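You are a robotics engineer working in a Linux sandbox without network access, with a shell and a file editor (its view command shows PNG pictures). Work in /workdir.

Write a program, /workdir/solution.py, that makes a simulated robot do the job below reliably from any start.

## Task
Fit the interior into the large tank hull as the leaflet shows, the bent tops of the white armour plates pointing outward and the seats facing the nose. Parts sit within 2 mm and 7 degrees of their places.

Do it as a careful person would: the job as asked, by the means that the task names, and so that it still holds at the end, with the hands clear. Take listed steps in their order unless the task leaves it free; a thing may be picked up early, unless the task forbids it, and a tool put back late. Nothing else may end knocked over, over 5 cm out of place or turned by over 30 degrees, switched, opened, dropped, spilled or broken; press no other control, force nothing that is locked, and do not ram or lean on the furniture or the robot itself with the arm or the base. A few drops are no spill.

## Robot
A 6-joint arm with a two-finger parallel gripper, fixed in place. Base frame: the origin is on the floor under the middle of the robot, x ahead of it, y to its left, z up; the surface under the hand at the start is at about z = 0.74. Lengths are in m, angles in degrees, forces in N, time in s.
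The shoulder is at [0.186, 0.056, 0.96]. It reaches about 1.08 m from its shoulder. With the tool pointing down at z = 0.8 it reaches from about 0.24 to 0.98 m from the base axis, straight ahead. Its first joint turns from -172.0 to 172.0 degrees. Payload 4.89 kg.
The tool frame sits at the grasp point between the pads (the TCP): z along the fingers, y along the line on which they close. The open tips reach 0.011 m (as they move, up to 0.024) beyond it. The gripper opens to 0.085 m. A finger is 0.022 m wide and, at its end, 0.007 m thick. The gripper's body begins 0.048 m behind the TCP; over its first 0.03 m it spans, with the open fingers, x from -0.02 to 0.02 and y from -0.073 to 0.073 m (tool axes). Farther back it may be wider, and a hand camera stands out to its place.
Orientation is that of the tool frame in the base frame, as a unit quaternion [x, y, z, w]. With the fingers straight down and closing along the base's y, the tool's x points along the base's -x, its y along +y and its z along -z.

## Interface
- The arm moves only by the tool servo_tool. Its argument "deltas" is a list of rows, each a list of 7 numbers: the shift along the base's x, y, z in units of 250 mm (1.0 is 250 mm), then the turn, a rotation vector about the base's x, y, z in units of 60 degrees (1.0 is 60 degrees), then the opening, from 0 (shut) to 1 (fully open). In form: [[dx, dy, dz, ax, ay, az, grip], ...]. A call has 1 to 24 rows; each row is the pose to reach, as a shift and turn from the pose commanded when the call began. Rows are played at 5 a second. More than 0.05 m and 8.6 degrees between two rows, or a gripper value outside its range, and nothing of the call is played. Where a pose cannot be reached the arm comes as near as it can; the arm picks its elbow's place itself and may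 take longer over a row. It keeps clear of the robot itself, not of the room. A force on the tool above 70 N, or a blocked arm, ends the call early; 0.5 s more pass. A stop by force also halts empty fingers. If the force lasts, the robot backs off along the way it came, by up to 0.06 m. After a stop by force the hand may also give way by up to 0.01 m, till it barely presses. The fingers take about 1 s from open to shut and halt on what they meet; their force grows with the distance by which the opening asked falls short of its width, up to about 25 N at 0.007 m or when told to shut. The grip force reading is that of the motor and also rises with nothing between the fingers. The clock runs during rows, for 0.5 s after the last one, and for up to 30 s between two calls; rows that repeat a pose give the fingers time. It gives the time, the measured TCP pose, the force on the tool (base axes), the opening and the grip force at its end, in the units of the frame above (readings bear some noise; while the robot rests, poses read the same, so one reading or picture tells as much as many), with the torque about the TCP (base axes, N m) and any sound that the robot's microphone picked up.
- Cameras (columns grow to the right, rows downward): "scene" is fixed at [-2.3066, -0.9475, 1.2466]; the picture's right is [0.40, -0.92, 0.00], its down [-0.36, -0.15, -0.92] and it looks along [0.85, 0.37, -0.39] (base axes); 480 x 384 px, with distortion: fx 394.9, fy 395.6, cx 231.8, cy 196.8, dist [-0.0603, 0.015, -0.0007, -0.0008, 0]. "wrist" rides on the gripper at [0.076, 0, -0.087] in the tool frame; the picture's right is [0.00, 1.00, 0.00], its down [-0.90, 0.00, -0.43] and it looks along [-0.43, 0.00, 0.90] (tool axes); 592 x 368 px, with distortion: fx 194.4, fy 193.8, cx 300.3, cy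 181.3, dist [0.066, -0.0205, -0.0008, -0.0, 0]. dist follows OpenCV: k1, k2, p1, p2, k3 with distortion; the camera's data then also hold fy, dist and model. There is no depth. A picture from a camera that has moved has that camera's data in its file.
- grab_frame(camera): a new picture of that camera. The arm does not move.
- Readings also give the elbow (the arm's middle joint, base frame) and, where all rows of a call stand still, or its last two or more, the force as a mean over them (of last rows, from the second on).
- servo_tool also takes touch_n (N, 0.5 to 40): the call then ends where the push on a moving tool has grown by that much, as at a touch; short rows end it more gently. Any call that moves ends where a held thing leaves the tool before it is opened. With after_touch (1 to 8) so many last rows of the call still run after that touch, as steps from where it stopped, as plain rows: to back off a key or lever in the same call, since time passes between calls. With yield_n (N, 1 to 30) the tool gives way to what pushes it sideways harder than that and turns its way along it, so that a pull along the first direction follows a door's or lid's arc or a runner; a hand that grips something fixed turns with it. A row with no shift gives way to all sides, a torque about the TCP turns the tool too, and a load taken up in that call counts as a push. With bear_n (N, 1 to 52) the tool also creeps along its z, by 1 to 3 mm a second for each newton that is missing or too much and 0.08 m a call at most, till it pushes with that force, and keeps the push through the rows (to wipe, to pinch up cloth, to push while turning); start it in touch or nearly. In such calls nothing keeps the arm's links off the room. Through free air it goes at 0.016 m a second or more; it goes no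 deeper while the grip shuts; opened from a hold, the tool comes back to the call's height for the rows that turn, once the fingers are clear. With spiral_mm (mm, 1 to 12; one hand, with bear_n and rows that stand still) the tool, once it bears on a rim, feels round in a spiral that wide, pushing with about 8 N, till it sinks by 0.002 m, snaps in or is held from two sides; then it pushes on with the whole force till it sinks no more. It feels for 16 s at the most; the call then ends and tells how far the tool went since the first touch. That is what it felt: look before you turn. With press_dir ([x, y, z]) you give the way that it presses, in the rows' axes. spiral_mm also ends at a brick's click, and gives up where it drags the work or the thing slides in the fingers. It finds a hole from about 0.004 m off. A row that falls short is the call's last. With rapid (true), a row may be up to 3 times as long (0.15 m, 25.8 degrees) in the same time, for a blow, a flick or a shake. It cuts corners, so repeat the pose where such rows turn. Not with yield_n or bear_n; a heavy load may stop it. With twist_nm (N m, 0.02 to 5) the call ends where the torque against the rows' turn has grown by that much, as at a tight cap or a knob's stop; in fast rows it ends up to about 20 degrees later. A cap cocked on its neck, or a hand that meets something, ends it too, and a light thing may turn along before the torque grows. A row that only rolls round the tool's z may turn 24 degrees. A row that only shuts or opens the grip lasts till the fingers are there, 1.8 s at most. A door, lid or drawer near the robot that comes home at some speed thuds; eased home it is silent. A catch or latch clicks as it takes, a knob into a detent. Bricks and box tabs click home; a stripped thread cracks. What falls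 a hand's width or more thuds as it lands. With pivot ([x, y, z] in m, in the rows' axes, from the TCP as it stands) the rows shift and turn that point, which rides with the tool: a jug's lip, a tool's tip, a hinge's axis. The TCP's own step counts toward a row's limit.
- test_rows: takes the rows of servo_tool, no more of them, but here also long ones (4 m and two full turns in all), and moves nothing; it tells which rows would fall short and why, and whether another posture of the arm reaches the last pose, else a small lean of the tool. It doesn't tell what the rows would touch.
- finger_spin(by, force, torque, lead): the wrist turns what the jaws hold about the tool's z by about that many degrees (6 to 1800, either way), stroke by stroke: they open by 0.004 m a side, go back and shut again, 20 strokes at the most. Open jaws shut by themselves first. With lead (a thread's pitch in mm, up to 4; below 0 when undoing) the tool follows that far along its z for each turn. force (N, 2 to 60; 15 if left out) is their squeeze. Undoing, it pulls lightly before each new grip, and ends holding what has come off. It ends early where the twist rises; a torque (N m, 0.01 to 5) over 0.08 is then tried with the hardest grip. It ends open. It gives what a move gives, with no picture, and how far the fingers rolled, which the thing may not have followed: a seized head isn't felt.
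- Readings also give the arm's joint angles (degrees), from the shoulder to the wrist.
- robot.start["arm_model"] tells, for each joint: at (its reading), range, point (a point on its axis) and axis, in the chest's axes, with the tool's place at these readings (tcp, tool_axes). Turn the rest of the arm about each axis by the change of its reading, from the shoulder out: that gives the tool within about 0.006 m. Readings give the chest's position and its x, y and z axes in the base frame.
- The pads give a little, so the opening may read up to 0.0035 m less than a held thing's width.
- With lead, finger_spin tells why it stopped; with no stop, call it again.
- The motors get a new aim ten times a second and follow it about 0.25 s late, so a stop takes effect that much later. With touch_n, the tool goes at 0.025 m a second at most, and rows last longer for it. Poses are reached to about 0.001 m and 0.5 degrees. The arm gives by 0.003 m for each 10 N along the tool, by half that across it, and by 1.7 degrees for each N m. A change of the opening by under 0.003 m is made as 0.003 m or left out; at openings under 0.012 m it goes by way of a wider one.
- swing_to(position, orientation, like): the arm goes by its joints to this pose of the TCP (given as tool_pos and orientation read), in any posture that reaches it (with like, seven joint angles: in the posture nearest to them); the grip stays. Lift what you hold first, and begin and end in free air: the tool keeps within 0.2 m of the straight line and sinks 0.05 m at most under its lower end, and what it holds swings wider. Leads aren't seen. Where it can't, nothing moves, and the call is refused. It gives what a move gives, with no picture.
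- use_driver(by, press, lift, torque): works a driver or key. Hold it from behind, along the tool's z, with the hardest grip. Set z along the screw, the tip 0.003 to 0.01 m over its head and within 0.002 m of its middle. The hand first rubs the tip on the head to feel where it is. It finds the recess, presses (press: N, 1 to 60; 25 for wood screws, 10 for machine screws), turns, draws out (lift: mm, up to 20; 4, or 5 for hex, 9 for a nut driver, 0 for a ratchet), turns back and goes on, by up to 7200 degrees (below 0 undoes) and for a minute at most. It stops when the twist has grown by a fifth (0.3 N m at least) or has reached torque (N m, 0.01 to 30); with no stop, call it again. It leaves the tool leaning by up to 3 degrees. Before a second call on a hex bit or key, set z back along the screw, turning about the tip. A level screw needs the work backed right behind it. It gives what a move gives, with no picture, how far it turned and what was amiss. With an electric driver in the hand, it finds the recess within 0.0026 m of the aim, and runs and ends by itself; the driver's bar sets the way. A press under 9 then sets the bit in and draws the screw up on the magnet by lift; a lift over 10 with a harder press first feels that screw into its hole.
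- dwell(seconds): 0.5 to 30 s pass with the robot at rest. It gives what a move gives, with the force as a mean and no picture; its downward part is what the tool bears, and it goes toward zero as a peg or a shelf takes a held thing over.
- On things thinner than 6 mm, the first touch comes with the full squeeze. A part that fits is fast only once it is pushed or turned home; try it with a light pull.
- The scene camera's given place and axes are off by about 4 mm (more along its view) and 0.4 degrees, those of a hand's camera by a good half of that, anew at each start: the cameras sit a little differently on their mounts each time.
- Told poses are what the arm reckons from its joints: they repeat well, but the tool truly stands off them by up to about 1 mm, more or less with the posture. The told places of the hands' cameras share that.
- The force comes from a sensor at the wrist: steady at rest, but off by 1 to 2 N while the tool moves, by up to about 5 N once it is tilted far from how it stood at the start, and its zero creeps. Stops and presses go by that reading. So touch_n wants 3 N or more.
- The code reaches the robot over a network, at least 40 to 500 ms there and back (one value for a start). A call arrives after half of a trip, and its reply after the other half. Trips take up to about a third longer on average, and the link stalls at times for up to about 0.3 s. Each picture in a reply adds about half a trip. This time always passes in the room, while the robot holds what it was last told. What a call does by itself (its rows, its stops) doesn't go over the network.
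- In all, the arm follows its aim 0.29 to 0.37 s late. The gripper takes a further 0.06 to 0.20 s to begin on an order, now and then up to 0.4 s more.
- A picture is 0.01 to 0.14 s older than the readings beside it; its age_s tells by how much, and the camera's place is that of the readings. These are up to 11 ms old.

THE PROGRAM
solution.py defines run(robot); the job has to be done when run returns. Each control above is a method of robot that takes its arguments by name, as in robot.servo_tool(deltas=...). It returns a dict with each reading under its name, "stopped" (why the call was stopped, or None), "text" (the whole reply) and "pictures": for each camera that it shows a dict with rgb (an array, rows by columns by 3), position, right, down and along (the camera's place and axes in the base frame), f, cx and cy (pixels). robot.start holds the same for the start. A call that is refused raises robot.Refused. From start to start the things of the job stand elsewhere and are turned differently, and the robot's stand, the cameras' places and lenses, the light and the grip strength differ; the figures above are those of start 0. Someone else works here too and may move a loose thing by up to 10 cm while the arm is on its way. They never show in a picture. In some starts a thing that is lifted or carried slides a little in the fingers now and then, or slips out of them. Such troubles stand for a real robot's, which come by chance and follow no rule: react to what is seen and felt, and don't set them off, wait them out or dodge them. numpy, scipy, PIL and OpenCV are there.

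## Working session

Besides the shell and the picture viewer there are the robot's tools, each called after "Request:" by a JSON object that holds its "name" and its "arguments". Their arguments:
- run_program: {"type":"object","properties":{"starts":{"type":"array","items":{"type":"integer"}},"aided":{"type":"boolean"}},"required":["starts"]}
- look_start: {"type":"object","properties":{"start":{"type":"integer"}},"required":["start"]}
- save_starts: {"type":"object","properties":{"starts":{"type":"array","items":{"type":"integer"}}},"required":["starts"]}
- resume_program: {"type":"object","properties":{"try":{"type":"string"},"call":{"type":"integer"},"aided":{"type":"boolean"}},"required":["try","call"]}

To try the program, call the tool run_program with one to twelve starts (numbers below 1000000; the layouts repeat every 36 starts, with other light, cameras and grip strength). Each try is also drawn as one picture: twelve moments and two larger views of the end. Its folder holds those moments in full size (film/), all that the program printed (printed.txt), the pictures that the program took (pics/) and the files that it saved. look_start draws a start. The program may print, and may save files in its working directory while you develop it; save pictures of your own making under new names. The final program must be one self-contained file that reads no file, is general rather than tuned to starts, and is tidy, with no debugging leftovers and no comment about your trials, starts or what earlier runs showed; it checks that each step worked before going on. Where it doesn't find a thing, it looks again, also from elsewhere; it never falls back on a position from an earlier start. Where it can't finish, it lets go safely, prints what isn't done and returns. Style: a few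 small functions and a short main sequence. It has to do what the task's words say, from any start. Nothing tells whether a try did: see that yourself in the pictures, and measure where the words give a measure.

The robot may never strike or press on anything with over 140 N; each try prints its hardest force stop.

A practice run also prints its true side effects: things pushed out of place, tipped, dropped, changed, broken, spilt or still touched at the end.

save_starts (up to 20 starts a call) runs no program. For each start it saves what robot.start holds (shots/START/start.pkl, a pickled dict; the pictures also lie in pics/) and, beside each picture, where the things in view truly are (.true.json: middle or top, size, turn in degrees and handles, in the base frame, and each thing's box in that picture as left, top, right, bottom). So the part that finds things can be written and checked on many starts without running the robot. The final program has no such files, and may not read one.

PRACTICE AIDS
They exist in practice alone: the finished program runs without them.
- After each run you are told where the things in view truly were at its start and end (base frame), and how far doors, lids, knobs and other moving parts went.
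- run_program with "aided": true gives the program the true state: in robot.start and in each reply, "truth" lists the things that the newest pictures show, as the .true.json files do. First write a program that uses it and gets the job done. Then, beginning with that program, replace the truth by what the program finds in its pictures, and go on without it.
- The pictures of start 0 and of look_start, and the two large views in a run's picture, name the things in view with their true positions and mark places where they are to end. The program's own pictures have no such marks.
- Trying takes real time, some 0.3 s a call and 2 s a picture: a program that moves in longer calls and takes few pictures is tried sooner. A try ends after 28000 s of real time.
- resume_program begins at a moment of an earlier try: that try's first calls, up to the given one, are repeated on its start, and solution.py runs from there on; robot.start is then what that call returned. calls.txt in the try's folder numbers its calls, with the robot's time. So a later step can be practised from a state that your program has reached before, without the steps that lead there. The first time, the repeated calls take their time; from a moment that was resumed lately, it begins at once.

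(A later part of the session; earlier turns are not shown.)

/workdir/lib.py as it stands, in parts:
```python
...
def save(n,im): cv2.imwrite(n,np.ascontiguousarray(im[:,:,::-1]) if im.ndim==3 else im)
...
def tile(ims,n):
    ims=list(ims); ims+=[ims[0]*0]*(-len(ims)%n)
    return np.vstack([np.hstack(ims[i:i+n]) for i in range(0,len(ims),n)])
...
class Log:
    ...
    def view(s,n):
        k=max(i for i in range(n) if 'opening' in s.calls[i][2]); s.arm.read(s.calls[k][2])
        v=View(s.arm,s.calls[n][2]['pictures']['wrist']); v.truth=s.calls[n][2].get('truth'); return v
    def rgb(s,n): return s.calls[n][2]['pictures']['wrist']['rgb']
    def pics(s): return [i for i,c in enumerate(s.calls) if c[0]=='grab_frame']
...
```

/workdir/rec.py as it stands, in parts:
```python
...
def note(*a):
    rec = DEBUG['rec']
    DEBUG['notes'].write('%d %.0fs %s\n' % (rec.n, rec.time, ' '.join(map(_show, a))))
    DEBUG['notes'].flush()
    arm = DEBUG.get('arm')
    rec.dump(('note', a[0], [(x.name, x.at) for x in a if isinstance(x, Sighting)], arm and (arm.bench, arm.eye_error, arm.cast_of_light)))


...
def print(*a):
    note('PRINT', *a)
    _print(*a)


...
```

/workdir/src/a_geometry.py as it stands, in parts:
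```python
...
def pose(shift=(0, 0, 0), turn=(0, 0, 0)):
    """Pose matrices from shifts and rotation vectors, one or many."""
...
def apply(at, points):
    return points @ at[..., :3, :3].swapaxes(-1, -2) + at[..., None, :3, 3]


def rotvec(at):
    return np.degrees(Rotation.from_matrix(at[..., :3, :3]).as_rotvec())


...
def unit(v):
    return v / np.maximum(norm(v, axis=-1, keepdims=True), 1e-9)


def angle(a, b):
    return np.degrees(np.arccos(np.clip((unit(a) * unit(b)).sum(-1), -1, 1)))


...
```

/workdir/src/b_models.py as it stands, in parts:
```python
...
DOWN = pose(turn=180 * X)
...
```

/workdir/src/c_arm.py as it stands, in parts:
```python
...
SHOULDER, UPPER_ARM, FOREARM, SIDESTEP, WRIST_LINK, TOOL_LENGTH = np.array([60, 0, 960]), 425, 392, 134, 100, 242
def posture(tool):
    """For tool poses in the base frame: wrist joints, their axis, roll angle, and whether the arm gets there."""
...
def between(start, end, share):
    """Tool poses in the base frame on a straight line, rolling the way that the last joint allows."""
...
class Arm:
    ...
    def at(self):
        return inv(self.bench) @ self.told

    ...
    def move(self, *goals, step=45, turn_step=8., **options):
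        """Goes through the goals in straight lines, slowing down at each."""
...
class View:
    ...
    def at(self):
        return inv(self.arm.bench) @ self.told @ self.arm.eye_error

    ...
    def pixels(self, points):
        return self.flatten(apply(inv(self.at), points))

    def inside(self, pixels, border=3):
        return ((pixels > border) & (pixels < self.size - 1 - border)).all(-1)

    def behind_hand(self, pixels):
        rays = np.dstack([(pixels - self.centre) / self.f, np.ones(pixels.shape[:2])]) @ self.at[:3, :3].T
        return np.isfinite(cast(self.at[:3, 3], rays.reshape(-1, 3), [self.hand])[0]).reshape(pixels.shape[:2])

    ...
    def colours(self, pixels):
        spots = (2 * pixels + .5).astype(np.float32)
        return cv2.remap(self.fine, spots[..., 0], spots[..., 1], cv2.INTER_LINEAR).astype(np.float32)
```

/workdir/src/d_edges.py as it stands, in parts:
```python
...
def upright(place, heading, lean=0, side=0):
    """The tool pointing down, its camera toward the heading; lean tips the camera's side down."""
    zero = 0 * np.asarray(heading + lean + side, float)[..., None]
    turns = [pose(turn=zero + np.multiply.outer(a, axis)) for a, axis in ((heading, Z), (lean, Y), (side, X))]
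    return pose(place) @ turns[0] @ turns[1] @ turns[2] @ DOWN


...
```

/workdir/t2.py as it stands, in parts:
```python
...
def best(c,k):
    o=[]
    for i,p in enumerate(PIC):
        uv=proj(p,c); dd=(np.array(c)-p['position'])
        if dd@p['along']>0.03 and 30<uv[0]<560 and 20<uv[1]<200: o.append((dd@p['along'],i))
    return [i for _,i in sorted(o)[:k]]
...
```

```bash
cd /workdir && cat dev.py rec.py lib.py tf.py tp.py lay.py; ls runs | head -100
```

```text
import glob,sys,os
def build(tail,out='solution.py',upto='z'):
    s=''.join(open(f).read() for f in sorted(glob.glob('/workdir/src/[a-y]_*.py')) if os.path.basename(f)[0]<=upto)
    open(out,'w').write(s+''.join(open(t).read() for t in tail))
if __name__=='__main__': build(sys.argv[1:])


import pickle, time, traceback
np.set_printoptions(precision=1, suppress=True, linewidth=250)
cv2.setNumThreads(1)


class Recorder:
    def __init__(self, robot):
        self.robot, self.start, self.Refused, self.n, self.time = robot, robot.start, robot.Refused, 0, 0
        self.file = open('log.pk', 'wb')
        self.dump(('start', {}, robot.start, 0))

    def dump(self, item):
        pickle.dump(item, self.file)
        self.file.flush()

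    def __getattr__(self, name):
        def call(**kw):
            t = time.time()
            reply = getattr(self.robot, name)(**kw)
            self.n += 1
            self.time = reply.get('time_s', self.time)
            self.dump((name, kw, reply, time.time() - t))
            if reply.get('stopped') and 'touch_n' not in kw or 'heard' in reply['text']:
                note('STOPPED', reply.get('stopped'), [l for l in reply['text'].split('\n') if 'heard' in l])
            if 'crash' in reply['text']:
                raise RuntimeError('crash')
            return reply
        return call


def _show(a):
    if isinstance(a, Sighting):
        return '<%s %s t%.0f p%.2f e%.2f>' % (a.name, a.middle, angle(a.at[:3, 2], Z), a.paints, a.edges)
    if isinstance(a, tuple) and len(a) == 2 and isinstance(a[0], list):
        ts = [(st, g, c, st.at @ g.at) for st, g, c in a[0]]
        return ' '.join('[%d,%d d%d w%.0f L%.0f h%.0f c%.1f]' % (*st.at[:2, 3], st.depth, g.width, angle(t[:3, 2], -Z), np.degrees(np.arctan2(t[1, 0], t[0, 0])), c) for st, g, c, t in ts) + ' n%d' % a[1]
    return '%.2f' % a if isinstance(a, float) else str(a)


def note(*a):
    rec = DEBUG['rec']
    DEBUG['notes'].write('%d %.0fs %s\n' % (rec.n, rec.time, ' '.join(map(_show, a))))
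    DEBUG['notes'].flush()
    arm = DEBUG.get('arm')
    rec.dump(('note', a[0], [(x.name, x.at) for x in a if isinstance(x, Sighting)], arm and (arm.bench, arm.eye_error, arm.cast_of_light)))


_run, _print = run, print


def print(*a):
    note('PRINT', *a)
    _print(*a)


def run(robot):
    DEBUG['rec'], DEBUG['notes'] = Recorder(robot), open('notes.txt', 'w')
    try:
        _run(DEBUG['rec'])
    except Exception:
        print(traceback.format_exc()[-600:])
    note('cpu', time.process_time())
import os; os.environ["OMP_NUM_THREADS"]=os.environ["OPENBLAS_NUM_THREADS"]="1"
import glob,pickle,json,time,sys,os
for _f in sorted(glob.glob('/workdir/src/[a-y]_*.py')): exec(compile(open(_f).read(),_f,'exec'))
np.set_printoptions(precision=2,suppress=True,linewidth=170)
def save(n,im): cv2.imwrite(n,np.ascontiguousarray(im[:,:,::-1]) if im.ndim==3 else im)
class Fake:
    def __init__(s,start): s.start=start
def overlay(view,bodies,others=(),half=50,zoom=4,centre=None,gain=1.0,col=(0,255,0)):
    c=view.pixels((bodies[0].middle if centre is None else np.array(centre,float))[None])[0]
    n=int(2*half*zoom); g=(np.arange(n)+.5)/zoom-half
    px=np.stack(np.meshgrid(g+c[0],g+c[1]),-1); sp=(2*px+.5).astype(np.float32)
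    im=cv2.remap(view.fine,sp[...,0],sp[...,1],cv2.INTER_CUBIC); im=(255*(im/255.)**(1/gain)).astype(np.uint8)
    for b in bodies:
        P,D,A,B,_=b.shape.outline(1.5); eye=apply(inv(b.at),view.at[None,:3,3])[0]
        fa=((eye-P)*A).sum(1)>0; fb=((eye-P)*B).sum(1)>0
        k=(fa^fb)|((fa|fb)&((A*B).sum(1)<.65)); Pw=apply(b.at,P[k]); Pw=Pw[view.sees(Pw,[*bodies,*others])]
        for q in (view.pixels(Pw)-c+half)*zoom-.5:
            if abs(q).max()<1e4: cv2.circle(im,tuple(np.round(q*16).astype(int).tolist()),10,col,-1,cv2.LINE_AA,4)
    return im
def tile(ims,n):
    ims=list(ims); ims+=[ims[0]*0]*(-len(ims)%n)
    return np.vstack([np.hstack(ims[i:i+n]) for i in range(0,len(ims),n)])
def load(run):
    log,extra=pickle.load(open('runs/%s/log.pkl'%run,'rb'))
    arm=Arm(Fake(log[0][2])); views=[]
    for n,(name,kw,r,t) in enumerate(log[1:]):
        if name=='grab_frame':
            v=View(arm,r['pictures']['wrist']); v.reading=arm.told; v.truth=r.get('truth'); v.call=n+1; views.append(v)
        elif 'tool_pos' in r: arm.read(r)
    arm.bench=extra.get('bench',np.eye(4)); arm.eye_error=extra.get('eye',np.eye(4))
    return arm,views,log,extra
def load6():
    L=pickle.load(open('runs/006_start0/log.pkl','rb'))
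    st=pickle.load(open('shots/0/start.pkl','rb')); arm=Arm(Fake(st)); views=[View(arm,l['pictures']['wrist']) for l in L]
    arm.bench,arm.eye_error=pickle.load(open('cal6.pkl','rb'))
    return arm,views
def true_bench(run,T):
    t=[t for t in T if t['name']=='engine bulkhead'][0]; b=pose((0,0,748),-135*Z)
    p=np.array(t['centre'])*1000-b[:3,:3]@(245,25,0); uv=np.round(p@b[:3,:3]/10)*10; b[:2,3]=(b[:3,:3]@uv)[:2]; return b

def tpose(arm,t):
    c=apply(inv(arm.bench),np.array([t['centre']])*1000)[0]; return c,(t['yaw']+135+180)%360-180
def closest(views,c,k=6,maxrow=215):
    o=[]
    for i,v in enumerate(views):
        l=apply(inv(v.at),np.array([c],float))[0]; p=v.flatten(l)
        if l[2]>30 and 25<p[0]<567 and 15<p[1]<maxrow: o.append((l[2],i))
    return [i for _,i in sorted(o)[:k]]
def closeup(view,centre,half=45,n=440,gain=1.,bodies=(),others=()):
    """virtual camera aimed at centre; half in mm at that distance"""
    eye=view.at[:3,3]; c=np.array(centre,float); d=unit(c-eye); ex=np.cross(d,Z)
    ex=unit(ex if norm(ex)>.15 else view.at[:3,0]-d*(d@view.at[:3,0])); ey=np.cross(d,ex)
    g=((np.arange(n)+.5)/n*2-1)*half; P=c+g[None,:,None]*ex+g[:,None,None]*ey
    sp=(2*view.pixels(P)+.5).astype(np.float32); im=cv2.remap(view.fine,sp[...,0],sp[...,1],cv2.INTER_CUBIC); im=(255*(im/255.)**(1/gain)).astype(np.uint8)
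    for b in bodies:
        P,D,A,B,_=b.shape.outline(1.5); e=apply(inv(b.at),eye[None])[0]
        fa=((e-P)*A).sum(1)>0; fb=((e-P)*B).sum(1)>0
        k=(fa^fb)|((fa|fb)&((A*B).sum(1)<.65)); Pw=apply(b.at,P[k]); Pw=Pw[view.sees(Pw,[*bodies,*others])]-eye
        q=(np.c_[Pw@ex,Pw@ey]/(Pw@d)[:,None]*norm(c-eye)/half+1)/2*n-.5
        for a in q:
            if abs(a).max()<1e4: cv2.circle(im,tuple(np.round(a*16).astype(int).tolist()),12,(0,255,0),-1,cv2.LINE_AA,4)
    return im
NAMES={'model gearbox':'gearbox','model engine':'engine','round air cleaner':'air cleaner','fan bulkhead':'fan bulkhead','engine bulkhead':'engine bulkhead','model radiator':'radiator','floor locker':'locker','crew seat':'seat','long inner armour plate':'long plate','medium inner armour plate':'medium plate','short inner armour plate':'short plate'}
def truths(arm,views):
    out=[]
    for v in views[::-1]:
        for t in v.truth or []:
            if t['name'] in NAMES:
                c,y=tpose(arm,t); n=NAMES[t['name']]
                if not any(o[0]==n and norm(o[1]-c)<4 for o in out): out.append((n,c,y,t['tilt']))
    return out

def rawlog(run):
    f=open('runs/%s/log.pk'%run,'rb')
    while True:
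        try: yield pickle.load(f)
        except EOFError: return
class Log:
    def __init__(s,run):
        L=list(rawlog(run)); s.calls=[l for l in L if l[0]!='note']; s.arm=Arm(Fake(L[0][2])); s.notes=[]; n=-1
        for l in L:
            if l[0]=='note':
                s.notes.append((n,l[1],l[2]))
                if l[3]: s.arm.bench,s.arm.eye_error,s.arm.cast_of_light=l[3]
            else: n+=1
    def view(s,n):
        k=max(i for i in range(n) if 'opening' in s.calls[i][2]); s.arm.read(s.calls[k][2])
        v=View(s.arm,s.calls[n][2]['pictures']['wrist']); v.truth=s.calls[n][2].get('truth'); return v
    def rgb(s,n): return s.calls[n][2]['pictures']['wrist']['rgb']
    def pics(s): return [i for i,c in enumerate(s.calls) if c[0]=='grab_frame']
    def truth(s,n,name=''): return [(NAMES[t['name']],*tpose(s.arm,t),t['tilt']) for t in s.calls[n][2].get('truth',[]) if t['name'] in NAMES and name in NAMES[t['name']]]
from lib import *
ALL=[s[0] for s in SOCKETS]+['air cleaner']
def test(run,verbose=False):
    arm,views,log,extra=load(run); k=10 if run<'009' else 12; calibrate(arm,views[-k-4:],(5,5,1.5,2)); T=truths(arm,views); leaf=find_leaflet(views[-7:-5] if k==12 else [views[i] for i in (-10,-9,-6,-5,-4,-1)]) if balance_white(arm,views[-k:]) is None else 0; views=views[-k:]; print(leaf.at[:3,3].round(),rotvec(leaf.at)[2].round(),end=' '); print(arm.bench[:3,3],rotvec(arm.bench)[2].round(2),end=' ')
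    t=time.time(); F=find_parts(ALL,views,FIXTURES+[leaf]); t=time.time()-t
    bad=0; used=set(); worst=[0,0,1,1]
    for f in F:
        c=[(norm(f.middle-x[1]),i) for i,x in enumerate(T) if x[0]==f.name]; d,i=min(c) if c else (99,0); x=T[i]
        tilt=float(angle(f.at[:3,2],Z)); ok=d<2.5 and abs(min(tilt,180-tilt)-min(x[3],180-x[3]))<5
        if d<15: used.add(i)
        if ok: worst=[max(worst[0],d),max(worst[1],abs(tilt-x[3])),min(worst[2],f.paints),min(worst[3],f.edges)]
        if verbose or not ok: print('   ',f.name,f.middle.round(),'d %.1f tilt %.0f/%.0f paints %.2f edges %.2f'%(d,tilt,x[3],f.paints,f.edges),'' if ok else 'BAD')
    for i,x in enumerate(T):
        if i not in used: print('    MISSED',x[0],x[1].round(),x[3])
    print(run,len(F),'%.0fs'%t,np.round(worst,2),flush=True)
    pickle.dump((arm.bench,leaf.at,[(f.name,f.at) for f in F]),open('runs/%s/found.pkl'%run,'wb'))
    return arm,views,F,T
if __name__=='__main__':
    for r in sys.argv[1:]: test(r if '_' in r else '008_start'+r,len(sys.argv)==2)
from lib import *
class A:
    def __init__(s,b): s.bench=b
    reaches=Arm.reaches
def named(n,at):
    b=Body(SHAPES[n],at); b.name=n; return b
def desc(chain):
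    o=[]
    for st,g,c in chain:
        t=st.at@g.at; o.append('[%d,%d d%d w%.0f L%.0f h%.0f c%.1f]'%(*st.at[:2,3],st.depth,g.width,angle(t[:3,2],-Z),np.degrees(np.arctan2(t[1,0],t[0,0])),c))
    return ' '.join(o)
def test(run,only=None):
    bench,leaf,F=pickle.load(open('runs/%s/found.pkl'%run,'rb')); arm=A(bench)
    loose=[named(*f) for f in F]; fixed=FIXTURES+[Body(LEAFLET,leaf)]
    for name,goals in sockets():
        c=[p for p in loose if p.name==name]
        if not c: print('none',name); continue
        part=c[0]; loose.remove(part); t=time.time()
        if only is None or only in name:
          try:
            step=plan(arm,part,goals,fixed,loose); chain,n=DEBUG['chain']
            print(run[-3:],name[:9],'t%.0f'%angle(part.at[:3,2],Z),'%.1fs n%d'%(time.time()-t,n),desc(chain),step.exit.round() if step.exit.any() else '',step.blocker and 'BLOCK '+step.blocker.name or '',flush=True)
          except Trouble as e: print(run[-3:],name,part.middle.round(),'FAIL %.1fs'%(time.time()-t),flush=True)
        fixed.append(named(name,goals[0].at))
if __name__=='__main__':
    for r in sys.argv[1:]:
        r,_,only=r.partition(':'); test(r if '_' in r else '008_start'+r,only or None)
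from lib import *
import json
LAY={}
for s in range(36):
    T=[]
    for f in glob.glob('shots/%d/pics/*.true.json'%s):
        j=json.load(open(f)); T+= j if isinstance(j,list) else j.get('things',[])
    T=list({(t['name'],tuple(t['centre'])):t for t in T}.values())
    b=pose((0,0,748),-135*Z)
    for nm,xy in (('engine bulkhead',(245,25,0)),('fan bulkhead',(-245,25,0)),('large tank hull',(0,0,0))):
        h=[t for t in T if t['name']==nm]
        if h:
            p=np.array(h[0]['centre'])*1000-b[:3,:3]@xy; uv=np.round(p@b[:3,:3]/10)*10; b[:2,3]=(b[:3,:3]@uv)[:2]; break
    LAY[s]=(b,[(NAMES[t['name']],apply(inv(b),np.array([t['centre']])*1000)[0],(t['yaw']+135+180)%360-180,t['tilt']) for t in T if t['name'] in NAMES])
if __name__=='__main__':
  for s,(b,P) in LAY.items():
    print(s,len(P),'base',inv(b)[:2,3].round(),' '.join('%s(%d,%d,%d t%d)'%(n,*c,t) for n,c,y,t in P if c[1]>100 or abs(c[0])>430 or c[1]<-215))
002_start1
004_start0
005_start0
006_start0
007_start1
007_start13
007_start15
008_start0
008_start1
008_start10
008_start11
008_start2
008_start3
008_start4
008_start5
008_start6
008_start7
008_start8
008_start9
009_start17
009_start4
010_start11
010_start4
011_start4
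011_start7
012_start11
012_start4
012_start7
```

View /workdir/start0/pics/000_scene.png

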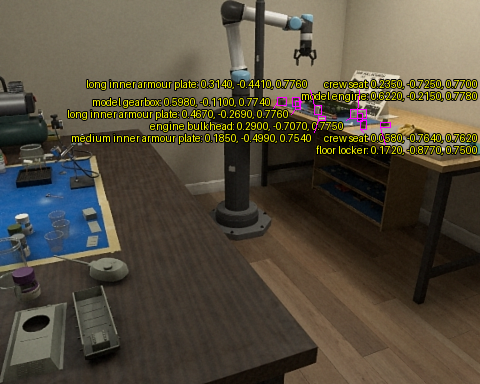

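View /workdir/start0/pics/000_wrist.png

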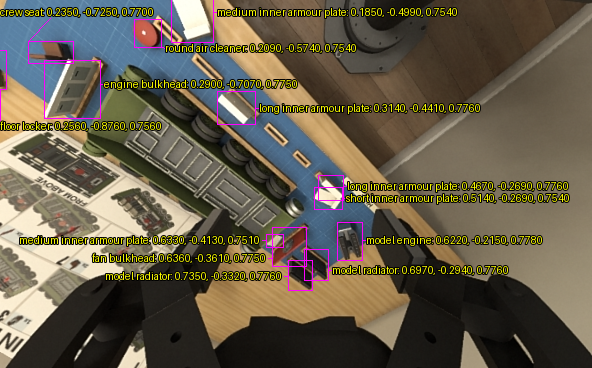

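```bash
cd /workdir && cat runs/012_start4/notes.txt | cut -c1-420; ls runs/012_start4 runs/012_start4/film; python3 lay.py
```

```text
38 84s found <long plate [-189.8 -159.4   27.6] t4 p0.72 e0.88> <long plate [  39.9 -146.7   27.7] t4 p0.83 e0.88> <radiator [-334.9   21.4   27.5] t1 p0.72 e0.82> <radiator [-334.6   75.1   27.3] t0 p0.77 e0.81> <fan bulkhead [-244.7   25.2   27.1] t0 p0.79 e0.89> <engine bulkhead [245.4  24.9  27.2] t1 p0.78 e0.70> <air cleaner [ 340.7 -127.3    7.3] t0 p0.98 e0.91> <gearbox [-334.7  -32.8   26.1] t1 p0.68 e0.72> <
42 122s check <radiator [-334.9   21.4   27.5] t1 p0.72 e0.82> -> <radiator [-335.    21.3   27.3] t0 p0.80 e0.83>
42 122s check <gearbox [-334.7  -32.8   26.1] t1 p0.68 e0.72> -> <gearbox [-335.   -32.6   25.8] t0 p0.81 e0.75> <gearbox [-335.   -32.5   25.8] t1 p0.81 e0.76>
42 122s plan <gearbox [-335.   -32.5   25.8] t1 p0.81 e0.76> [-334,-32 d0 w34 L1 h6 c1.5] [-143,0 d5 w34 L0 h-90 c1.5] n2 [0. 0. 0.] None
44 132s before <gearbox [-335.   -32.5   25.8] t1 p0.81 e0.76> <gearbox [-334.8  -32.9   26.1] t1 p0.85 e0.79> <gearbox [-335.   -32.7   25.7] t0 p0.83 e0.75>
45 135s reached [0.6 0.1 0.3] [0.  0.5 0.3]
48 140s lifted True 34 33.90 [ 0.2  0.7 -1.2]
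50 144s in hand <gearbox [-142.4   -0.5  126.2] t0 p0.14 e0.74> [-0.  -0.1 -0.7] [-0.2  0.1  0.2] 33.90
52 148s in hand <gearbox [-143.     0.4   63.6] t0 p0.41 e0.72> [ 0.   0.  -0.1] [-0.1  0.1  0. ] 33.90
52 148s hover True [ 0.1  0.5 -0.4] ref [0.  0.1 0. ] 0.97
54 151s landed False [0 0 0] [0.  0.1 3. ] [-0.2  1.9 -0.9]
56 154s landed False [-0.8  0.   0. ] [-0.6  0.   3.6] [ 0.2 -0.2 -1. ]
58 156s landed False [ 0.  -0.8  0. ] [-0.3 -0.5 -0.4] [0.4 0.8 0.7]
59 157s opened 39.40
61 160s left <gearbox [-142.8   -0.2   54.5] t1 p0.28 e0.72> [ 0.2 -0.2 -0.5] [-0.5 -0.1  0. ]
65 166s check <engine [-385.1 -129.8   29.9] t0 p0.74 e0.89> -> <engine [-384.9 -129.5   29.8] t0 p0.91 e0.87> <engine [-384.9 -129.5   29.8] t0 p0.90 e0.87>
65 166s plan <engine [-384.9 -129.5   29.8] t0 p0.90 e0.87> [-384,-129 d0 w46 L0 h126 c1.6] [-58,0 d5 w46 L0 h180 c1.6] n2 [0. 0. 0.] None
68 177s before <engine [-384.9 -129.5   29.8] t0 p0.90 e0.87> <engine [-385.  -130.1   29.5] t1 p0.81 e0.82> <engine [-385.  -129.6   29.8] t0 p0.87 e0.85>
69 180s reached [-0.6  0.7 -0.6] [0.4 0.7 0.1]
72 185s lifted True 45.80 45.60 [ 0.6  0.3 -0.4]
74 188s in hand <engine [-58.7  -0.  127.9] t0 p-0.08 e0.84> [ 0.4 -0.1  0.4] [ 0.4  0.1 -0.1] 45.60
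76 192s in hand <engine [-57.6  -0.   68.4] t0 p-0.05 e0.85> [ 0.1 -0.  -0.1] [0.1 0.1 0. ] 45.60
76 192s hover True [0.4 0.1 0.4] ref [-0.1  0.2  0. ] 0.85
78 195s landed False [0 0 0] [ 0.1 -0.1  2.2] [ 0.8  0.4 -0.5]
79 196s opened 50.70
81 198s left <engine [-57.4  -0.4  57.1] t1 p-0.20 e0.79> [ 0.6 -0.4 -1.9] [-0.6 -0.2 -0.2]
85 206s check <medium plate [ 267.6 -149.1    6.5] t90 p0.95 e0.82> -> <medium plate [ 267.6 -149.1    5.7] t89 p1.00 e0.95>
85 206s check <air cleaner [ 340.7 -127.3    7.3] t0 p0.98 e0.91> -> <air cleaner [ 340.8 -127.1    6.5] t1 p0.98 e0.98> <air cleaner [ 340.8 -127.1    6.5] t0 p1.00 e0.98>
85 206s plan <air cleaner [ 340.8 -127.1    6.5] t0 p1.00 e0.98> [340,-127 d0 w34 L0 h-26 c2.0] [-58,0 d7 w34 L0 h-0 c1.9] n2 [0. 0. 0.] None
88 217s before <air cleaner [ 340.8 -127.1    6.5] t0 p1.00 e0.98> <air cleaner [ 340.5 -126.9    6.4] t0 p1.00 e0.98> <air cleaner [ 340.7 -127.     6.7] t0 p0.99 e0.98>
89 220s reached [ 0.4 -0.2 -0.3] [0.9 0.5 0.1]
92 224s lifted True 33.60 33.10 [ 0.6  0.1 -0.9]
94 228s in hand <air cleaner [-58.4  -0.5 158.1] t0 p0.54 e0.88> [-0.8 -0.   0.7] [ 0.  -0.2  0. ] 33.10
96 232s in hand <air cleaner [-57.6   0.6 100. ] t0 p0.63 e0.89> [ 0.3  0.  -0.4] [0. 0. 0.] 33.10
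96 232s hover True [0.4 0.6 0.2] ref [-0.1  0.1 -0. ] 0.97
98 235s landed False [0 0 0] [ 0.2  0.  -1.3] [1.1 0.6 0.9]
99 236s opened 39.40
101 238s left <air cleaner [-57.3  -0.1  88.1] t1 p0.77 e0.95> [ 0.7 -0.1 -0.4] [ 0.4 -0.3 -0.6]
105 245s check <radiator [-334.6   75.1   27.3] t0 p0.77 e0.81> -> <radiator [-334.9   75.2   26.9] t0 p0.75 e0.75>
105 245s check <radiator [-335.    21.3   27.3] t0 p0.80 e0.83> -> <radiator [-334.9   21.6   27.1] t1 p0.85 e0.85> <radiator [-334.9   21.6   27.1] t1 p0.85 e0.86>
105 245s plan <radiator [-334.9   21.6   27.1] t1 p0.85 e0.86> [-334,22 d0 w10 L1 h180 c1.7] [-58,44 d7 w10 L0 h180 c1.9] n2 [0. 0. 0.] None
108 256s before <radiator [-334.9   21.6   27.1] t1 p0.85 e0.86> <radiator [-342.8   20.6   37.5] t5 p0.50 e0.77> <radiator [-334.9   21.5   27.1] t0 p0.85 e0.75>
108 256s PRINT the radiator is not where it was
112 262s check <radiator [-334.9   75.2   26.9] t0 p0.75 e0.75> -> <radiator [-335.1   75.4   27.3] t0 p0.81 e0.85>
112 262s check <radiator [-334.9   21.6   27.1] t1 p0.85 e0.86> -> <radiator [-334.9   21.3   27.3] t0 p0.87 e0.77> <radiator [-334.9   21.4   25.8] t180 p0.88 e0.77>
112 262s plan <radiator [-334.9   21.4   25.8] t180 p0.88 e0.77> [-335,21 d0 w76 L34 h-90 c5.1] [-440,-110 d0 w76 L56 h-135 c5.0] [-440,-110 d0 w76 L56 h45 c5.1] [-58,44 d7 w76 L34 h-90 c5.7] n5 [0. 0. 0.] None
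114 270s before <radiator [-334.9   21.4   25.8] t180 p0.88 e0.77> <radiator [-335.3   21.9   25.7] t178 p0.53 e0.88> <radiator [-335.    21.6   25.6] t180 p0.76 e0.77>
115 273s reached [0.2 0.2 0.4] [-1.3  0.9  1.2]
118 278s lifted True 76 76.00 [-1.2  1.  -0.3]
120 283s in hand <radiator [-458.4 -129.2   66.2] t87 p0.96 e0.90> [-0.8  0.  -0.1] [-0.2  2.9  0.3] 76.00
122 287s in hand <radiator [-460.4 -130.6    0.4] t90 p1.00 e0.88> [-0.1  0.   0.4] [-0.2 -0.3 -0. ] 76.00
122 287s hover True [-0.4 -0.7 -0.3] ref [0. 0. 0.] 0.00
124 290s landed False [0 0 0] [-0.1 -0.7 -0.2] [ 2.2 -4.2  0.3]
125 291s opened 81.10
127 293s left <radiator [-459.2 -130.2   -3.6] t91 p0.96 e0.97> [ 0.8 -0.2 -0.4] [ 0.6 -0.8  0.2]
127 293s plan <radiator [-459.2 -130.2   -3.6] t91 p0.96 e0.97> [-439,-110 d0 w76 L57 h45 c5.4] [-58,44 d7 w76 L34 h-90 c5.4] n4 [0. 0. 0.] None
129 303s STOPPED stopped in row 14: the arm was blocked; the commanded pose is now the measured one []
129 303s PRINT the arm was stopped on its way
133 309s check <radiator [-459.2 -130.2   -3.6] t91 p0.96 e0.97> -> <radiator [-458.7 -129.5   -3.4] t87 p0.93 e0.71> <radiator [-458.1 -129.    -2.7] t89 p0.92 e0.84>
133 309s plan <radiator [-458.1 -129.    -2.7] t89 p0.92 e0.84> [-477,-148 d0 w76 L56 h-135 c4.9] [-58,44 d7 w76 L34 h-90 c5.5] n2 [0. 0. 0.] None
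136 319s before <radiator [-458.1 -129.    -2.7] t89 p0.92 e0.84> <radiator [-458.  -129.1   -3.9] t89 p0.95 e0.94> <radiator [-457.9 -128.9   -2.9] t90 p0.93 e0.76>
137 322s reached [-1.3 -0.3 -0.4] [ 2.3 -4.4  0.5]
140 327s lifted True 76 76.00 [ 3.1 -4.8 -0.3]
142 333s in hand <radiator [-57.3  43.7 126.3] t3 p-0.11 e0.86> [-0.2 -0.   0.2] [0.  3.5 0. ] 76.00
144 336s in hand <radiator [-59.1  41.7  67.6] t7 p-0.18 e0.85> [ 2.  -0.1 -0.9] [ 0.1  7.1 -0.1] 76.00
144 336s hover True [-1.1  0.1  1.9] ref [-0.5  0.3 -0. ] 0.70
146 339s landed False [0 0 0] [0.7 0.4 6.9] [-2.1  1.3  1.2]
148 342s landed False [-0.8  0.   0. ] [-1.1  0.1  7.3] [-1.4  1.   1.6]
150 344s landed False [ 0.  -0.8  0. ] [ 0.5 -0.9  6.9] [-1.4  1.6  1.2]
152 346s landed False [0.  0.8 0. ] [-0.3  0.4  6.9] [-0.6  1.1  2.3]
154 348s landed False [0.8 0.  0. ] [0.6 0.4 6.8] [-1.6  1.5  1.1]
156 351s landed False [-0.8 -0.8  0. ] [-0.6 -1.2  6.7] [-1.6  1.   2.2]
158 353s landed False [-0.8  0.8  0. ] [-0.8  1.4  7.2] [-1.4  1.   2.6]
160 356s landed False [ 0.8 -0.8  0. ] [ 0.6 -0.9  6.9] [-1.   1.1  1.9]
162 358s landed False [0.8 0.8 0. ] [1.1 1.  7.1] [-2.2  1.2  1.4]
164 360s landed False [-1.6  0.   0. ] [-1.6 -0.4  6.8] [-1.9  0.8  2.1]
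166 363s landed False [ 0.  -1.6  0. ] [ 0.  -1.2  6.6] [-1.5  1.9  1.8]
168 365s landed False [0.  1.6 0. ] [-0.3  1.3  7.1] [-0.9  1.2  1.1]
170 368s landed False [1.6 0.  0. ] [1.4 0.5 6.8] [-0.7  0.8  0.8]
172 370s landed False [-1.6 -0.8  0. ] [-1.  -0.7  6.6] [-1.4  1.4  1.6]
174 372s landed False [-1.6  0.8  0. ] [-1.3  0.6  6.9] [-1.4  1.3  1.8]
176 375s landed False [-0.8 -1.6  0. ] [-0.4 -1.7  6.2] [-1.9  1.5  1.4]
178 377s landed False [-0.8  1.6  0. ] [-1.1  1.7  7.6] [-1.3  1.1  1.4]
180 380s landed False [ 0.8 -1.6  0. ] [ 0.8 -1.7  6.3] [-1.9  0.7  1.8]
182 382s landed False [0.8 1.6 0. ] [0.8 2.1 6.9] [-2.   1.4  1.8]
184 385s landed False [ 1.6 -0.8  0. ] [ 1.3 -1.2  6.6] [-1.6  0.6  0.2]
186 387s landed False [1.6 0.8 0. ] [1.6 1.  7. ] [-0.9  2.5  0.9]
187 388s opened 81.10
189 391s left <radiator [-57.4  42.4  64.3] t2 p-0.74 e0.54> [ 0.6 -1.6  7.7] [-1.7  1.6 -5.5]
193 399s check <radiator [-335.1   75.4   27.3] t0 p0.81 e0.85> -> <radiator [-335.    75.2   27.1] t0 p0.73 e0.78> <radiator [-335.    75.2   27.1] t0 p0.73 e0.79>
193 399s plan <radiator [-335.    75.2   27.1] t0 p0.73 e0.79> [-334,75 d0 w10 L0 h-180 c2.1] [-58,44 d7 w10 L0 h-0 c3.3] n71 [0. 0. 0.] None
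195 410s before <radiator [-335.    75.2   27.1] t0 p0.73 e0.79> <radiator [-340.3   75.2   34.7] t5 p0.67 e0.77> <radiator [-335.1   75.2   27.1] t0 p0.77 e0.75>
195 410s PRINT the radiator is not where it was
195 410s PRINT Traceback (most recent call last):
  File "solution.py", line 1357, in run
    _run(DEBUG['rec'])
    ~~~~^^^^^^^^^^^^^^
  File "solution.py", line 1294, in run
    fit(arm, scene, name, goals)
    ~~~^^^^^^^^^^^^^^^^^^^^^^^^^
  File "solution.py", line 1285, in fit
    raise Trouble(f'the {name} could not be fitted')
<run_path>.Trouble: the radiator could not be fitted

195 410s cpu 115.75
runs/012_start4:
calls.txt
film
film.png
log.pk
notes.txt
pics
printed.txt
solution.py

runs/012_start4/film:
00_0s.png
01_20s.png
02_41s.png
03_62s.png
04_80s.png
05_140s.png
06_176s.png
07_215s.png
08_256s.png
09_303s.png
10_354s.png
11_410s.png
0 16 base [ -50. -680.] locker(388,120,8 t11) seat(449,-98,14 t0) locker(448,61,2 t0)
1 16 base [-150. -730.] locker(451,-88,2 t0) seat(458,11,14 t0)
2 15 base [   0. -630.] locker(458,-86,2 t0) seat(457,4,14 t0)
3 15 base [  -0. -730.] gearbox(-393,-237,9 t90) locker(458,-20,2 t0) seat(339,121,17 t23) seat(439,54,14 t0)
4 16 base [ -50. -780.] locker(453,-13,2 t0) locker(457,89,2 t0) seat(341,101,22 t0)
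5 16 base [-200. -730.] seat(441,58,14 t0)
6 16 base [ -50. -730.] engine(-286,119,22 t0) seat(459,-29,14 t0)
7 15 base [-100. -730.] 
8 13 base [-100. -680.] locker(340,119,8 t11) seat(439,95,14 t0)
9 15 base [ -50. -730.] locker(323,118,8 t13) seat(455,96,14 t0)
10 16 base [ -50. -680.] seat(313,136,5 t90)
11 15 base [ -50. -730.] locker(444,-2,2 t0)
12 16 base [-100. -680.] locker(455,39,2 t0) locker(406,109,9 t14)
13 16 base [ -50. -830.] seat(440,-31,14 t0)
14 16 base [  -0. -780.] locker(454,-65,2 t0) seat(446,115,14 t0) locker(455,17,2 t0)
15 16 base [-100. -630.] engine(-451,-69,13 t74) locker(458,47,2 t0) locker(399,111,9 t14)
16 14 base [-150. -680.] seat(243,132,5 t90)
17 16 base [  -0. -730.] locker(439,54,2 t0) short plate(-65,135,-2 t90)
18 15 base [ -50. -780.] locker(455,-117,2 t0)
19 14 base [  -0. -680.] 
20 16 base [-100. -680.] seat(446,-62,14 t0) locker(333,121,8 t11) seat(440,46,14 t0)
21 16 base [-100. -780.] locker(452,20,2 t0) locker(391,114,9 t13)
22 16 base [-200. -780.] 
23 16 base [ -50. -630.] seat(268,125,14 t0)
24 16 base [-150. -680.] seat(434,107,5 t90) locker(449,-57,2 t0)
25 16 base [  -0. -680.] engine(-453,-57,13 t74) locker(448,-104,2 t0) seat(342,145,5 t90) locker(305,116,8 t13)
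26 14 base [ -50. -780.] engine(-448,-55,13 t74) locker(378,118,8 t13) locker(446,-87,2 t0)
27 16 base [-100. -780.] locker(440,-43,2 t0) seat(454,14,14 t0) seat(452,89,14 t0)
28 16 base [ -50. -680.] seat(456,-74,14 t0)
29 11 base [-150. -730.] engine(-443,-77,13 t74)
30 16 base [ -50. -780.] seat(461,29,14 t0) locker(438,98,2 t0) seat(442,-108,14 t0)
31 16 base [  -0. -730.] locker(444,-116,2 t0)
32 16 base [ -50. -730.] locker(326,128,3 t90)
33 15 base [-100. -680.] seat(440,-76,14 t0)
34 13 base [-200. -780.] gearbox(-453,15,9 t90)
35 16 base [ -50. -780.] locker(439,-91,2 t0)
```

View /workdir/runs/012_start4/film.png

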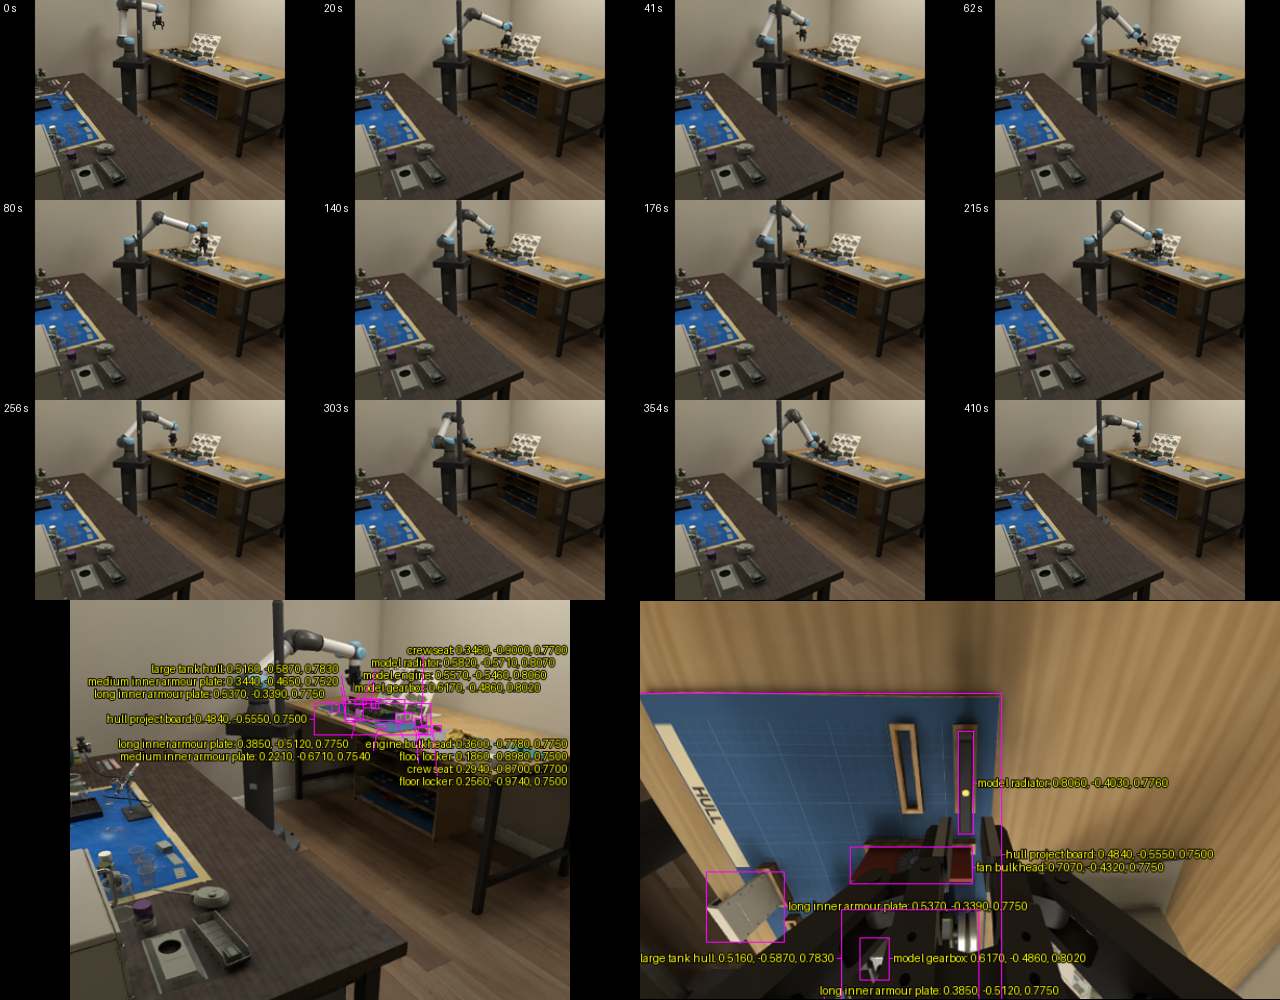

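```bash
cd /workdir && cat > t.py <<'E'
from lib import *
L=Log('012_start4')
P=L.pics(); print(P)
ims=[L.rgb(n) for n in P[5:17]]
save('v/a.png',tile(ims,3))
print(L.calls[129][2]['text'][:1500])
E
python3 t.py
```

```text
[2, 4, 6, 8, 11, 13, 15, 17, 20, 22, 25, 27, 29, 31, 33, 36, 38, 40, 42, 44, 50, 52, 61, 63, 65, 68, 74, 76, 81, 83, 85, 88, 94, 96, 101, 103, 105, 108, 110, 112, 114, 120, 122, 127, 131, 133, 136, 142, 144, 189, 191, 193, 195]
time_s: 303.1
tool_pos: [0.7481, -0.1124, 0.7996]
orientation: [0.621, -0.621, 0.339, 0.338]
force: [-2.1, 0.6, -0.7]
torque: [-0.21, -0.12, 0.33]
opening: 0.0839
grip_force: 0.1
joint angles: [-3.6, 51.6, 0.0, 89.2, 146.5, 147.0, -96.8]
elbow: [0.393, -0.014, 1.2241]
joints allow a turn about the tool's z of: [130.0, 0.0]
the wrist leant on something, up to 29 N
chest position: [-0.0001, -0.0001, 0.9601]
chest axes: [[1.0, 0.0, 0.0002], [0.0, 1.0, 0.0001], [-0.0002, -0.0001, 1.0]]
stops so far: 1
stopped in row 14: the arm was blocked; the commanded pose is now the measured one
```

```bash
cd /workdir && cat > t.py <<'E'
from lib import *
def ortho(views,z,lo,hi,cell=1.6):
    xs=np.arange(lo[0],hi[0],cell); ys=np.arange(hi[1],lo[1],-cell)
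    P=np.dstack([*np.meshgrid(xs,ys),np.full((len(ys),len(xs)),z)])
    out=np.zeros(P.shape); best=np.full(P.shape[:2],1e9)
    for v in views:
        px=v.pixels(P); ok=v.inside(px)&~v.behind_hand(px)&(apply(inv(v.at),P)[...,2]>20); d=np.where(ok,norm(P-v.at[:3,3],axis=-1),1e9)
        c=v.colours(px); k=d<best; out[k]=c[k]; best[k]=d[k]
    out=out.astype(np.uint8)
    for x in range(-800,900,100): cv2.line(out,(int((x-lo[0])/cell),0),(int((x-lo[0])/cell),8),(255,0,0)); cv2.putText(out,str(x),(int((x-lo[0])/cell)-12,20),0,.35,(255,255,0))
    for y in range(-300,700,100): cv2.line(out,(0,int((hi[1]-y)/cell)),(8,int((hi[1]-y)/cell)),(255,0,0)); cv2.putText(out,str(y),(10,int((hi[1]-y)/cell)+3),0,.35,(255,255,0))
    return out
ims=[]
for r in ('012_start4','012_start7'):
    L=Log(r); P=L.pics(); V=[L.view(n) for n in P[5:17]]
    ims.append(ortho(V,-8,(-900,-350),(900,650)))
save('v/a.png',np.vstack(ims))
E
python3 t.py
```

```text
(no output)
```

View /workdir/v/a.png

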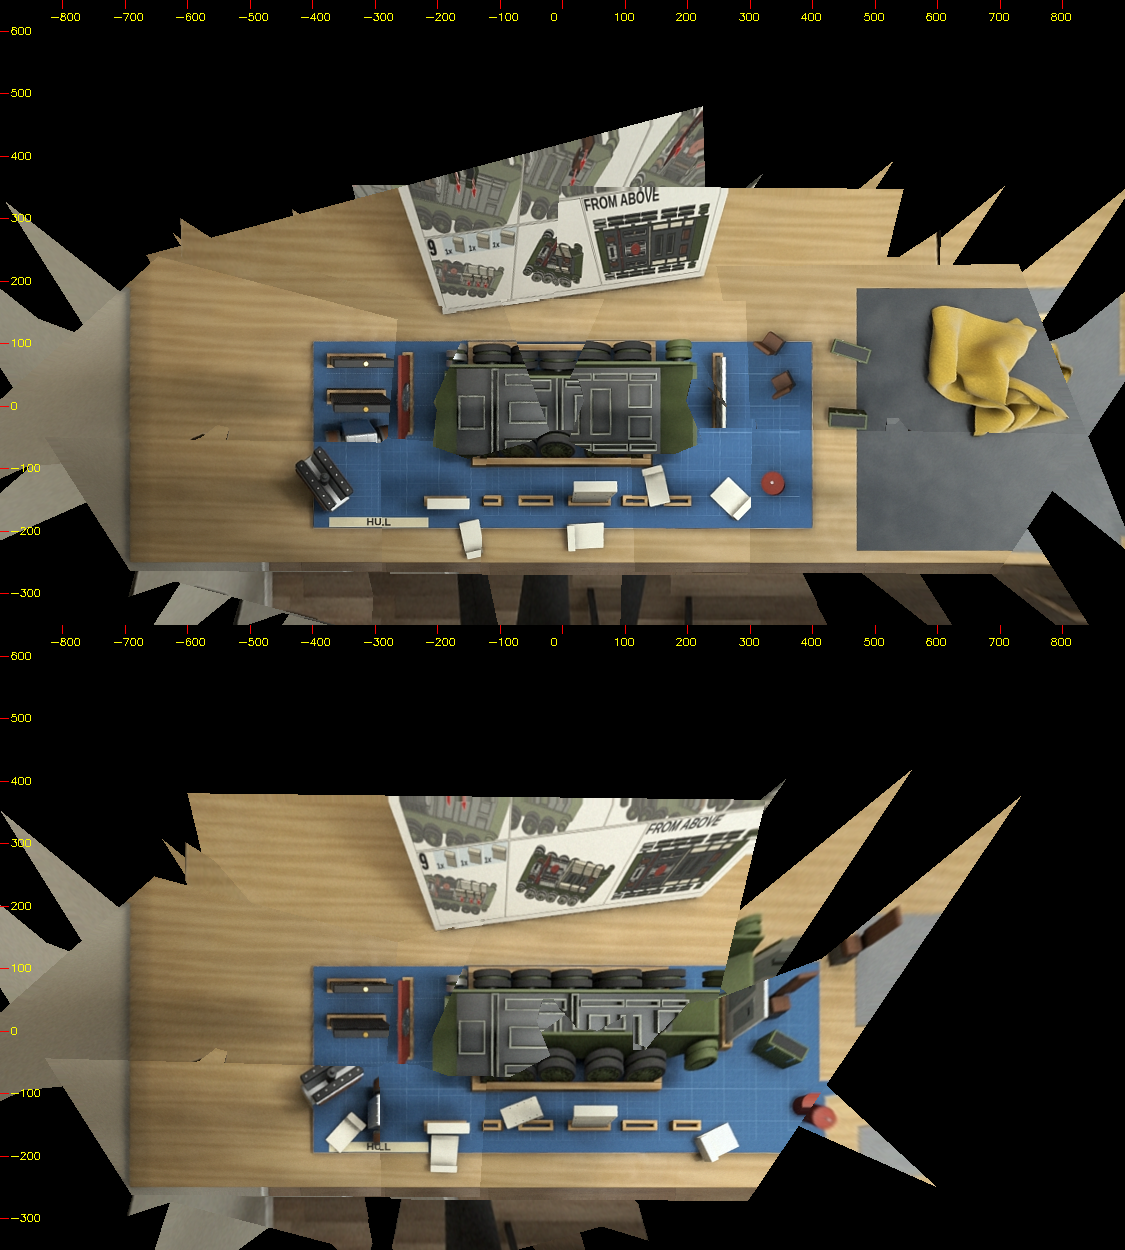

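```bash
cd /workdir && cat > m_j5.py <<'E'


def _run(robot):
    arm = Arm(robot)
    arm.move(upright((430, -430, 1000), 135))
    for fwd in (0, 45, -45):
      for lean in (-65, -55, -45, -35, 35, 45, 55, 65):
        for sign in (1, -1):
            base = pose((430, -430, 830), -55 * Z) @ pose(turn=lean * X) @ pose(turn=fwd * Y) @ DOWN
            if angle(base[:3, 2], -Z) > 70:
                continue
            base = base @ pose(turn=posture(base)[3] * Z)
            path = list(between(arm.told, base, np.linspace(0, 1, 4)[1:])) + [base @ pose(turn=-sign * a * Z) for a in range(15, 166, 15)]
            rows = np.array(path)
            deltas = np.c_[(rows[:, :3, 3] - arm.told[:3, 3]) / 250, rotvec(rows @ inv(arm.told)) / 60, np.ones(len(rows))]
            c, w, link, roll, good = posture(rows)
            side = unit(np.cross(link, rows[:, :3, 2])); side *= np.sign(np.cross(c - SHOULDER, side)[:, 2:])
            try:
                r = robot.test_rows(deltas=deltas.tolist())
                note(fwd, lean, sign, 'J5', angle(side, rows[:, :3, 2])[-1], roll[-1], r['text'].replace('\n', ' | ')[:330])
            except Exception as e:
                note(fwd, lean, sign, repr(e)[:200])
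E
python3 dev.py rec.py m_j5.py
```

```text
(no output)
```

Request:
{"name": "run_program", "arguments": {"starts": [4], "aided": true}}

```text
start 4: the program ran to its end; ended at 6 s after 41 calls; force stops 0; side effects: none; picture: runs/013_start4/film.png
truly, at the start (base frame, m): model gearbox middle [0.73, -0.327, 0.774], turned 141.0 degrees; model engine middle [0.696, -0.223, 0.778], turned 171.0 degrees; fan bulkhead middle [0.707, -0.431, 0.775], turned -135.0 degrees; engine bulkhead middle [0.36, -0.778, 0.775], turned -135.0 degrees; model radiator middle [0.768, -0.365, 0.776], turned -135.0 degrees; floor locker middle [0.186, -0.898, 0.75], turned -49.0 degrees; crew seat middle [0.294, -0.87, 0.77], turned -17.0 degrees; long inner armour plate middle [0.538, -0.34, 0.776], turned 45.0 degrees; medium inner armour plate middle [0.221, -0.671, 0.754], turned -89.0 degrees; short inner armour plate middle [0.471, -0.334, 0.752], turned -122.0 degrees; model radiator middle [0.806, -0.403, 0.776], turned -135.0 degrees; floor locker middle [0.256, -0.974, 0.75], turned -63.0 degrees; crew seat middle [0.346, -0.9, 0.77], turned -80.0 degrees; long inner armour plate middle [0.384, -0.512, 0.776], turned -135.0 degrees; medium inner armour plate middle [0.344, -0.465, 0.752], turned 138.0 degrees; short inner armour plate middle [0.314, -0.603, 0.761], turned 59.0 degrees
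truly, at the end (base frame, m): model gearbox middle [0.73, -0.327, 0.774], turned 141.0 degrees; model engine middle [0.696, -0.223, 0.778], turned 171.0 degrees; round air cleaner middle [0.185, -0.738, 0.754], turned 31.0 degrees; fan bulkhead middle [0.707, -0.431, 0.775], turned -135.0 degrees; engine bulkhead middle [0.36, -0.778, 0.775], turned -135.0 degrees; model radiator middle [0.768, -0.365, 0.776], turned -135.0 degrees; floor locker middle [0.186, -0.898, 0.75], turned -49.0 degrees; crew seat middle [0.294, -0.87, 0.77], turned -17.0 degrees; long inner armour plate middle [0.538, -0.34, 0.776], turned 45.0 degrees; medium inner armour plate middle [0.221, -0.671, 0.754], turned -89.0 degrees; short inner armour plate middle [0.471, -0.334, 0.752], turned -122.0 degrees; model radiator middle [0.806, -0.403, 0.776], turned -135.0 degrees; floor locker middle [0.256, -0.974, 0.75], turned -63.0 degrees; crew seat middle [0.346, -0.9, 0.77], turned -80.0 degrees; long inner armour plate middle [0.384, -0.512, 0.776], turned -135.0 degrees; medium inner armour plate middle [0.344, -0.465, 0.752], turned 138.0 degrees
```

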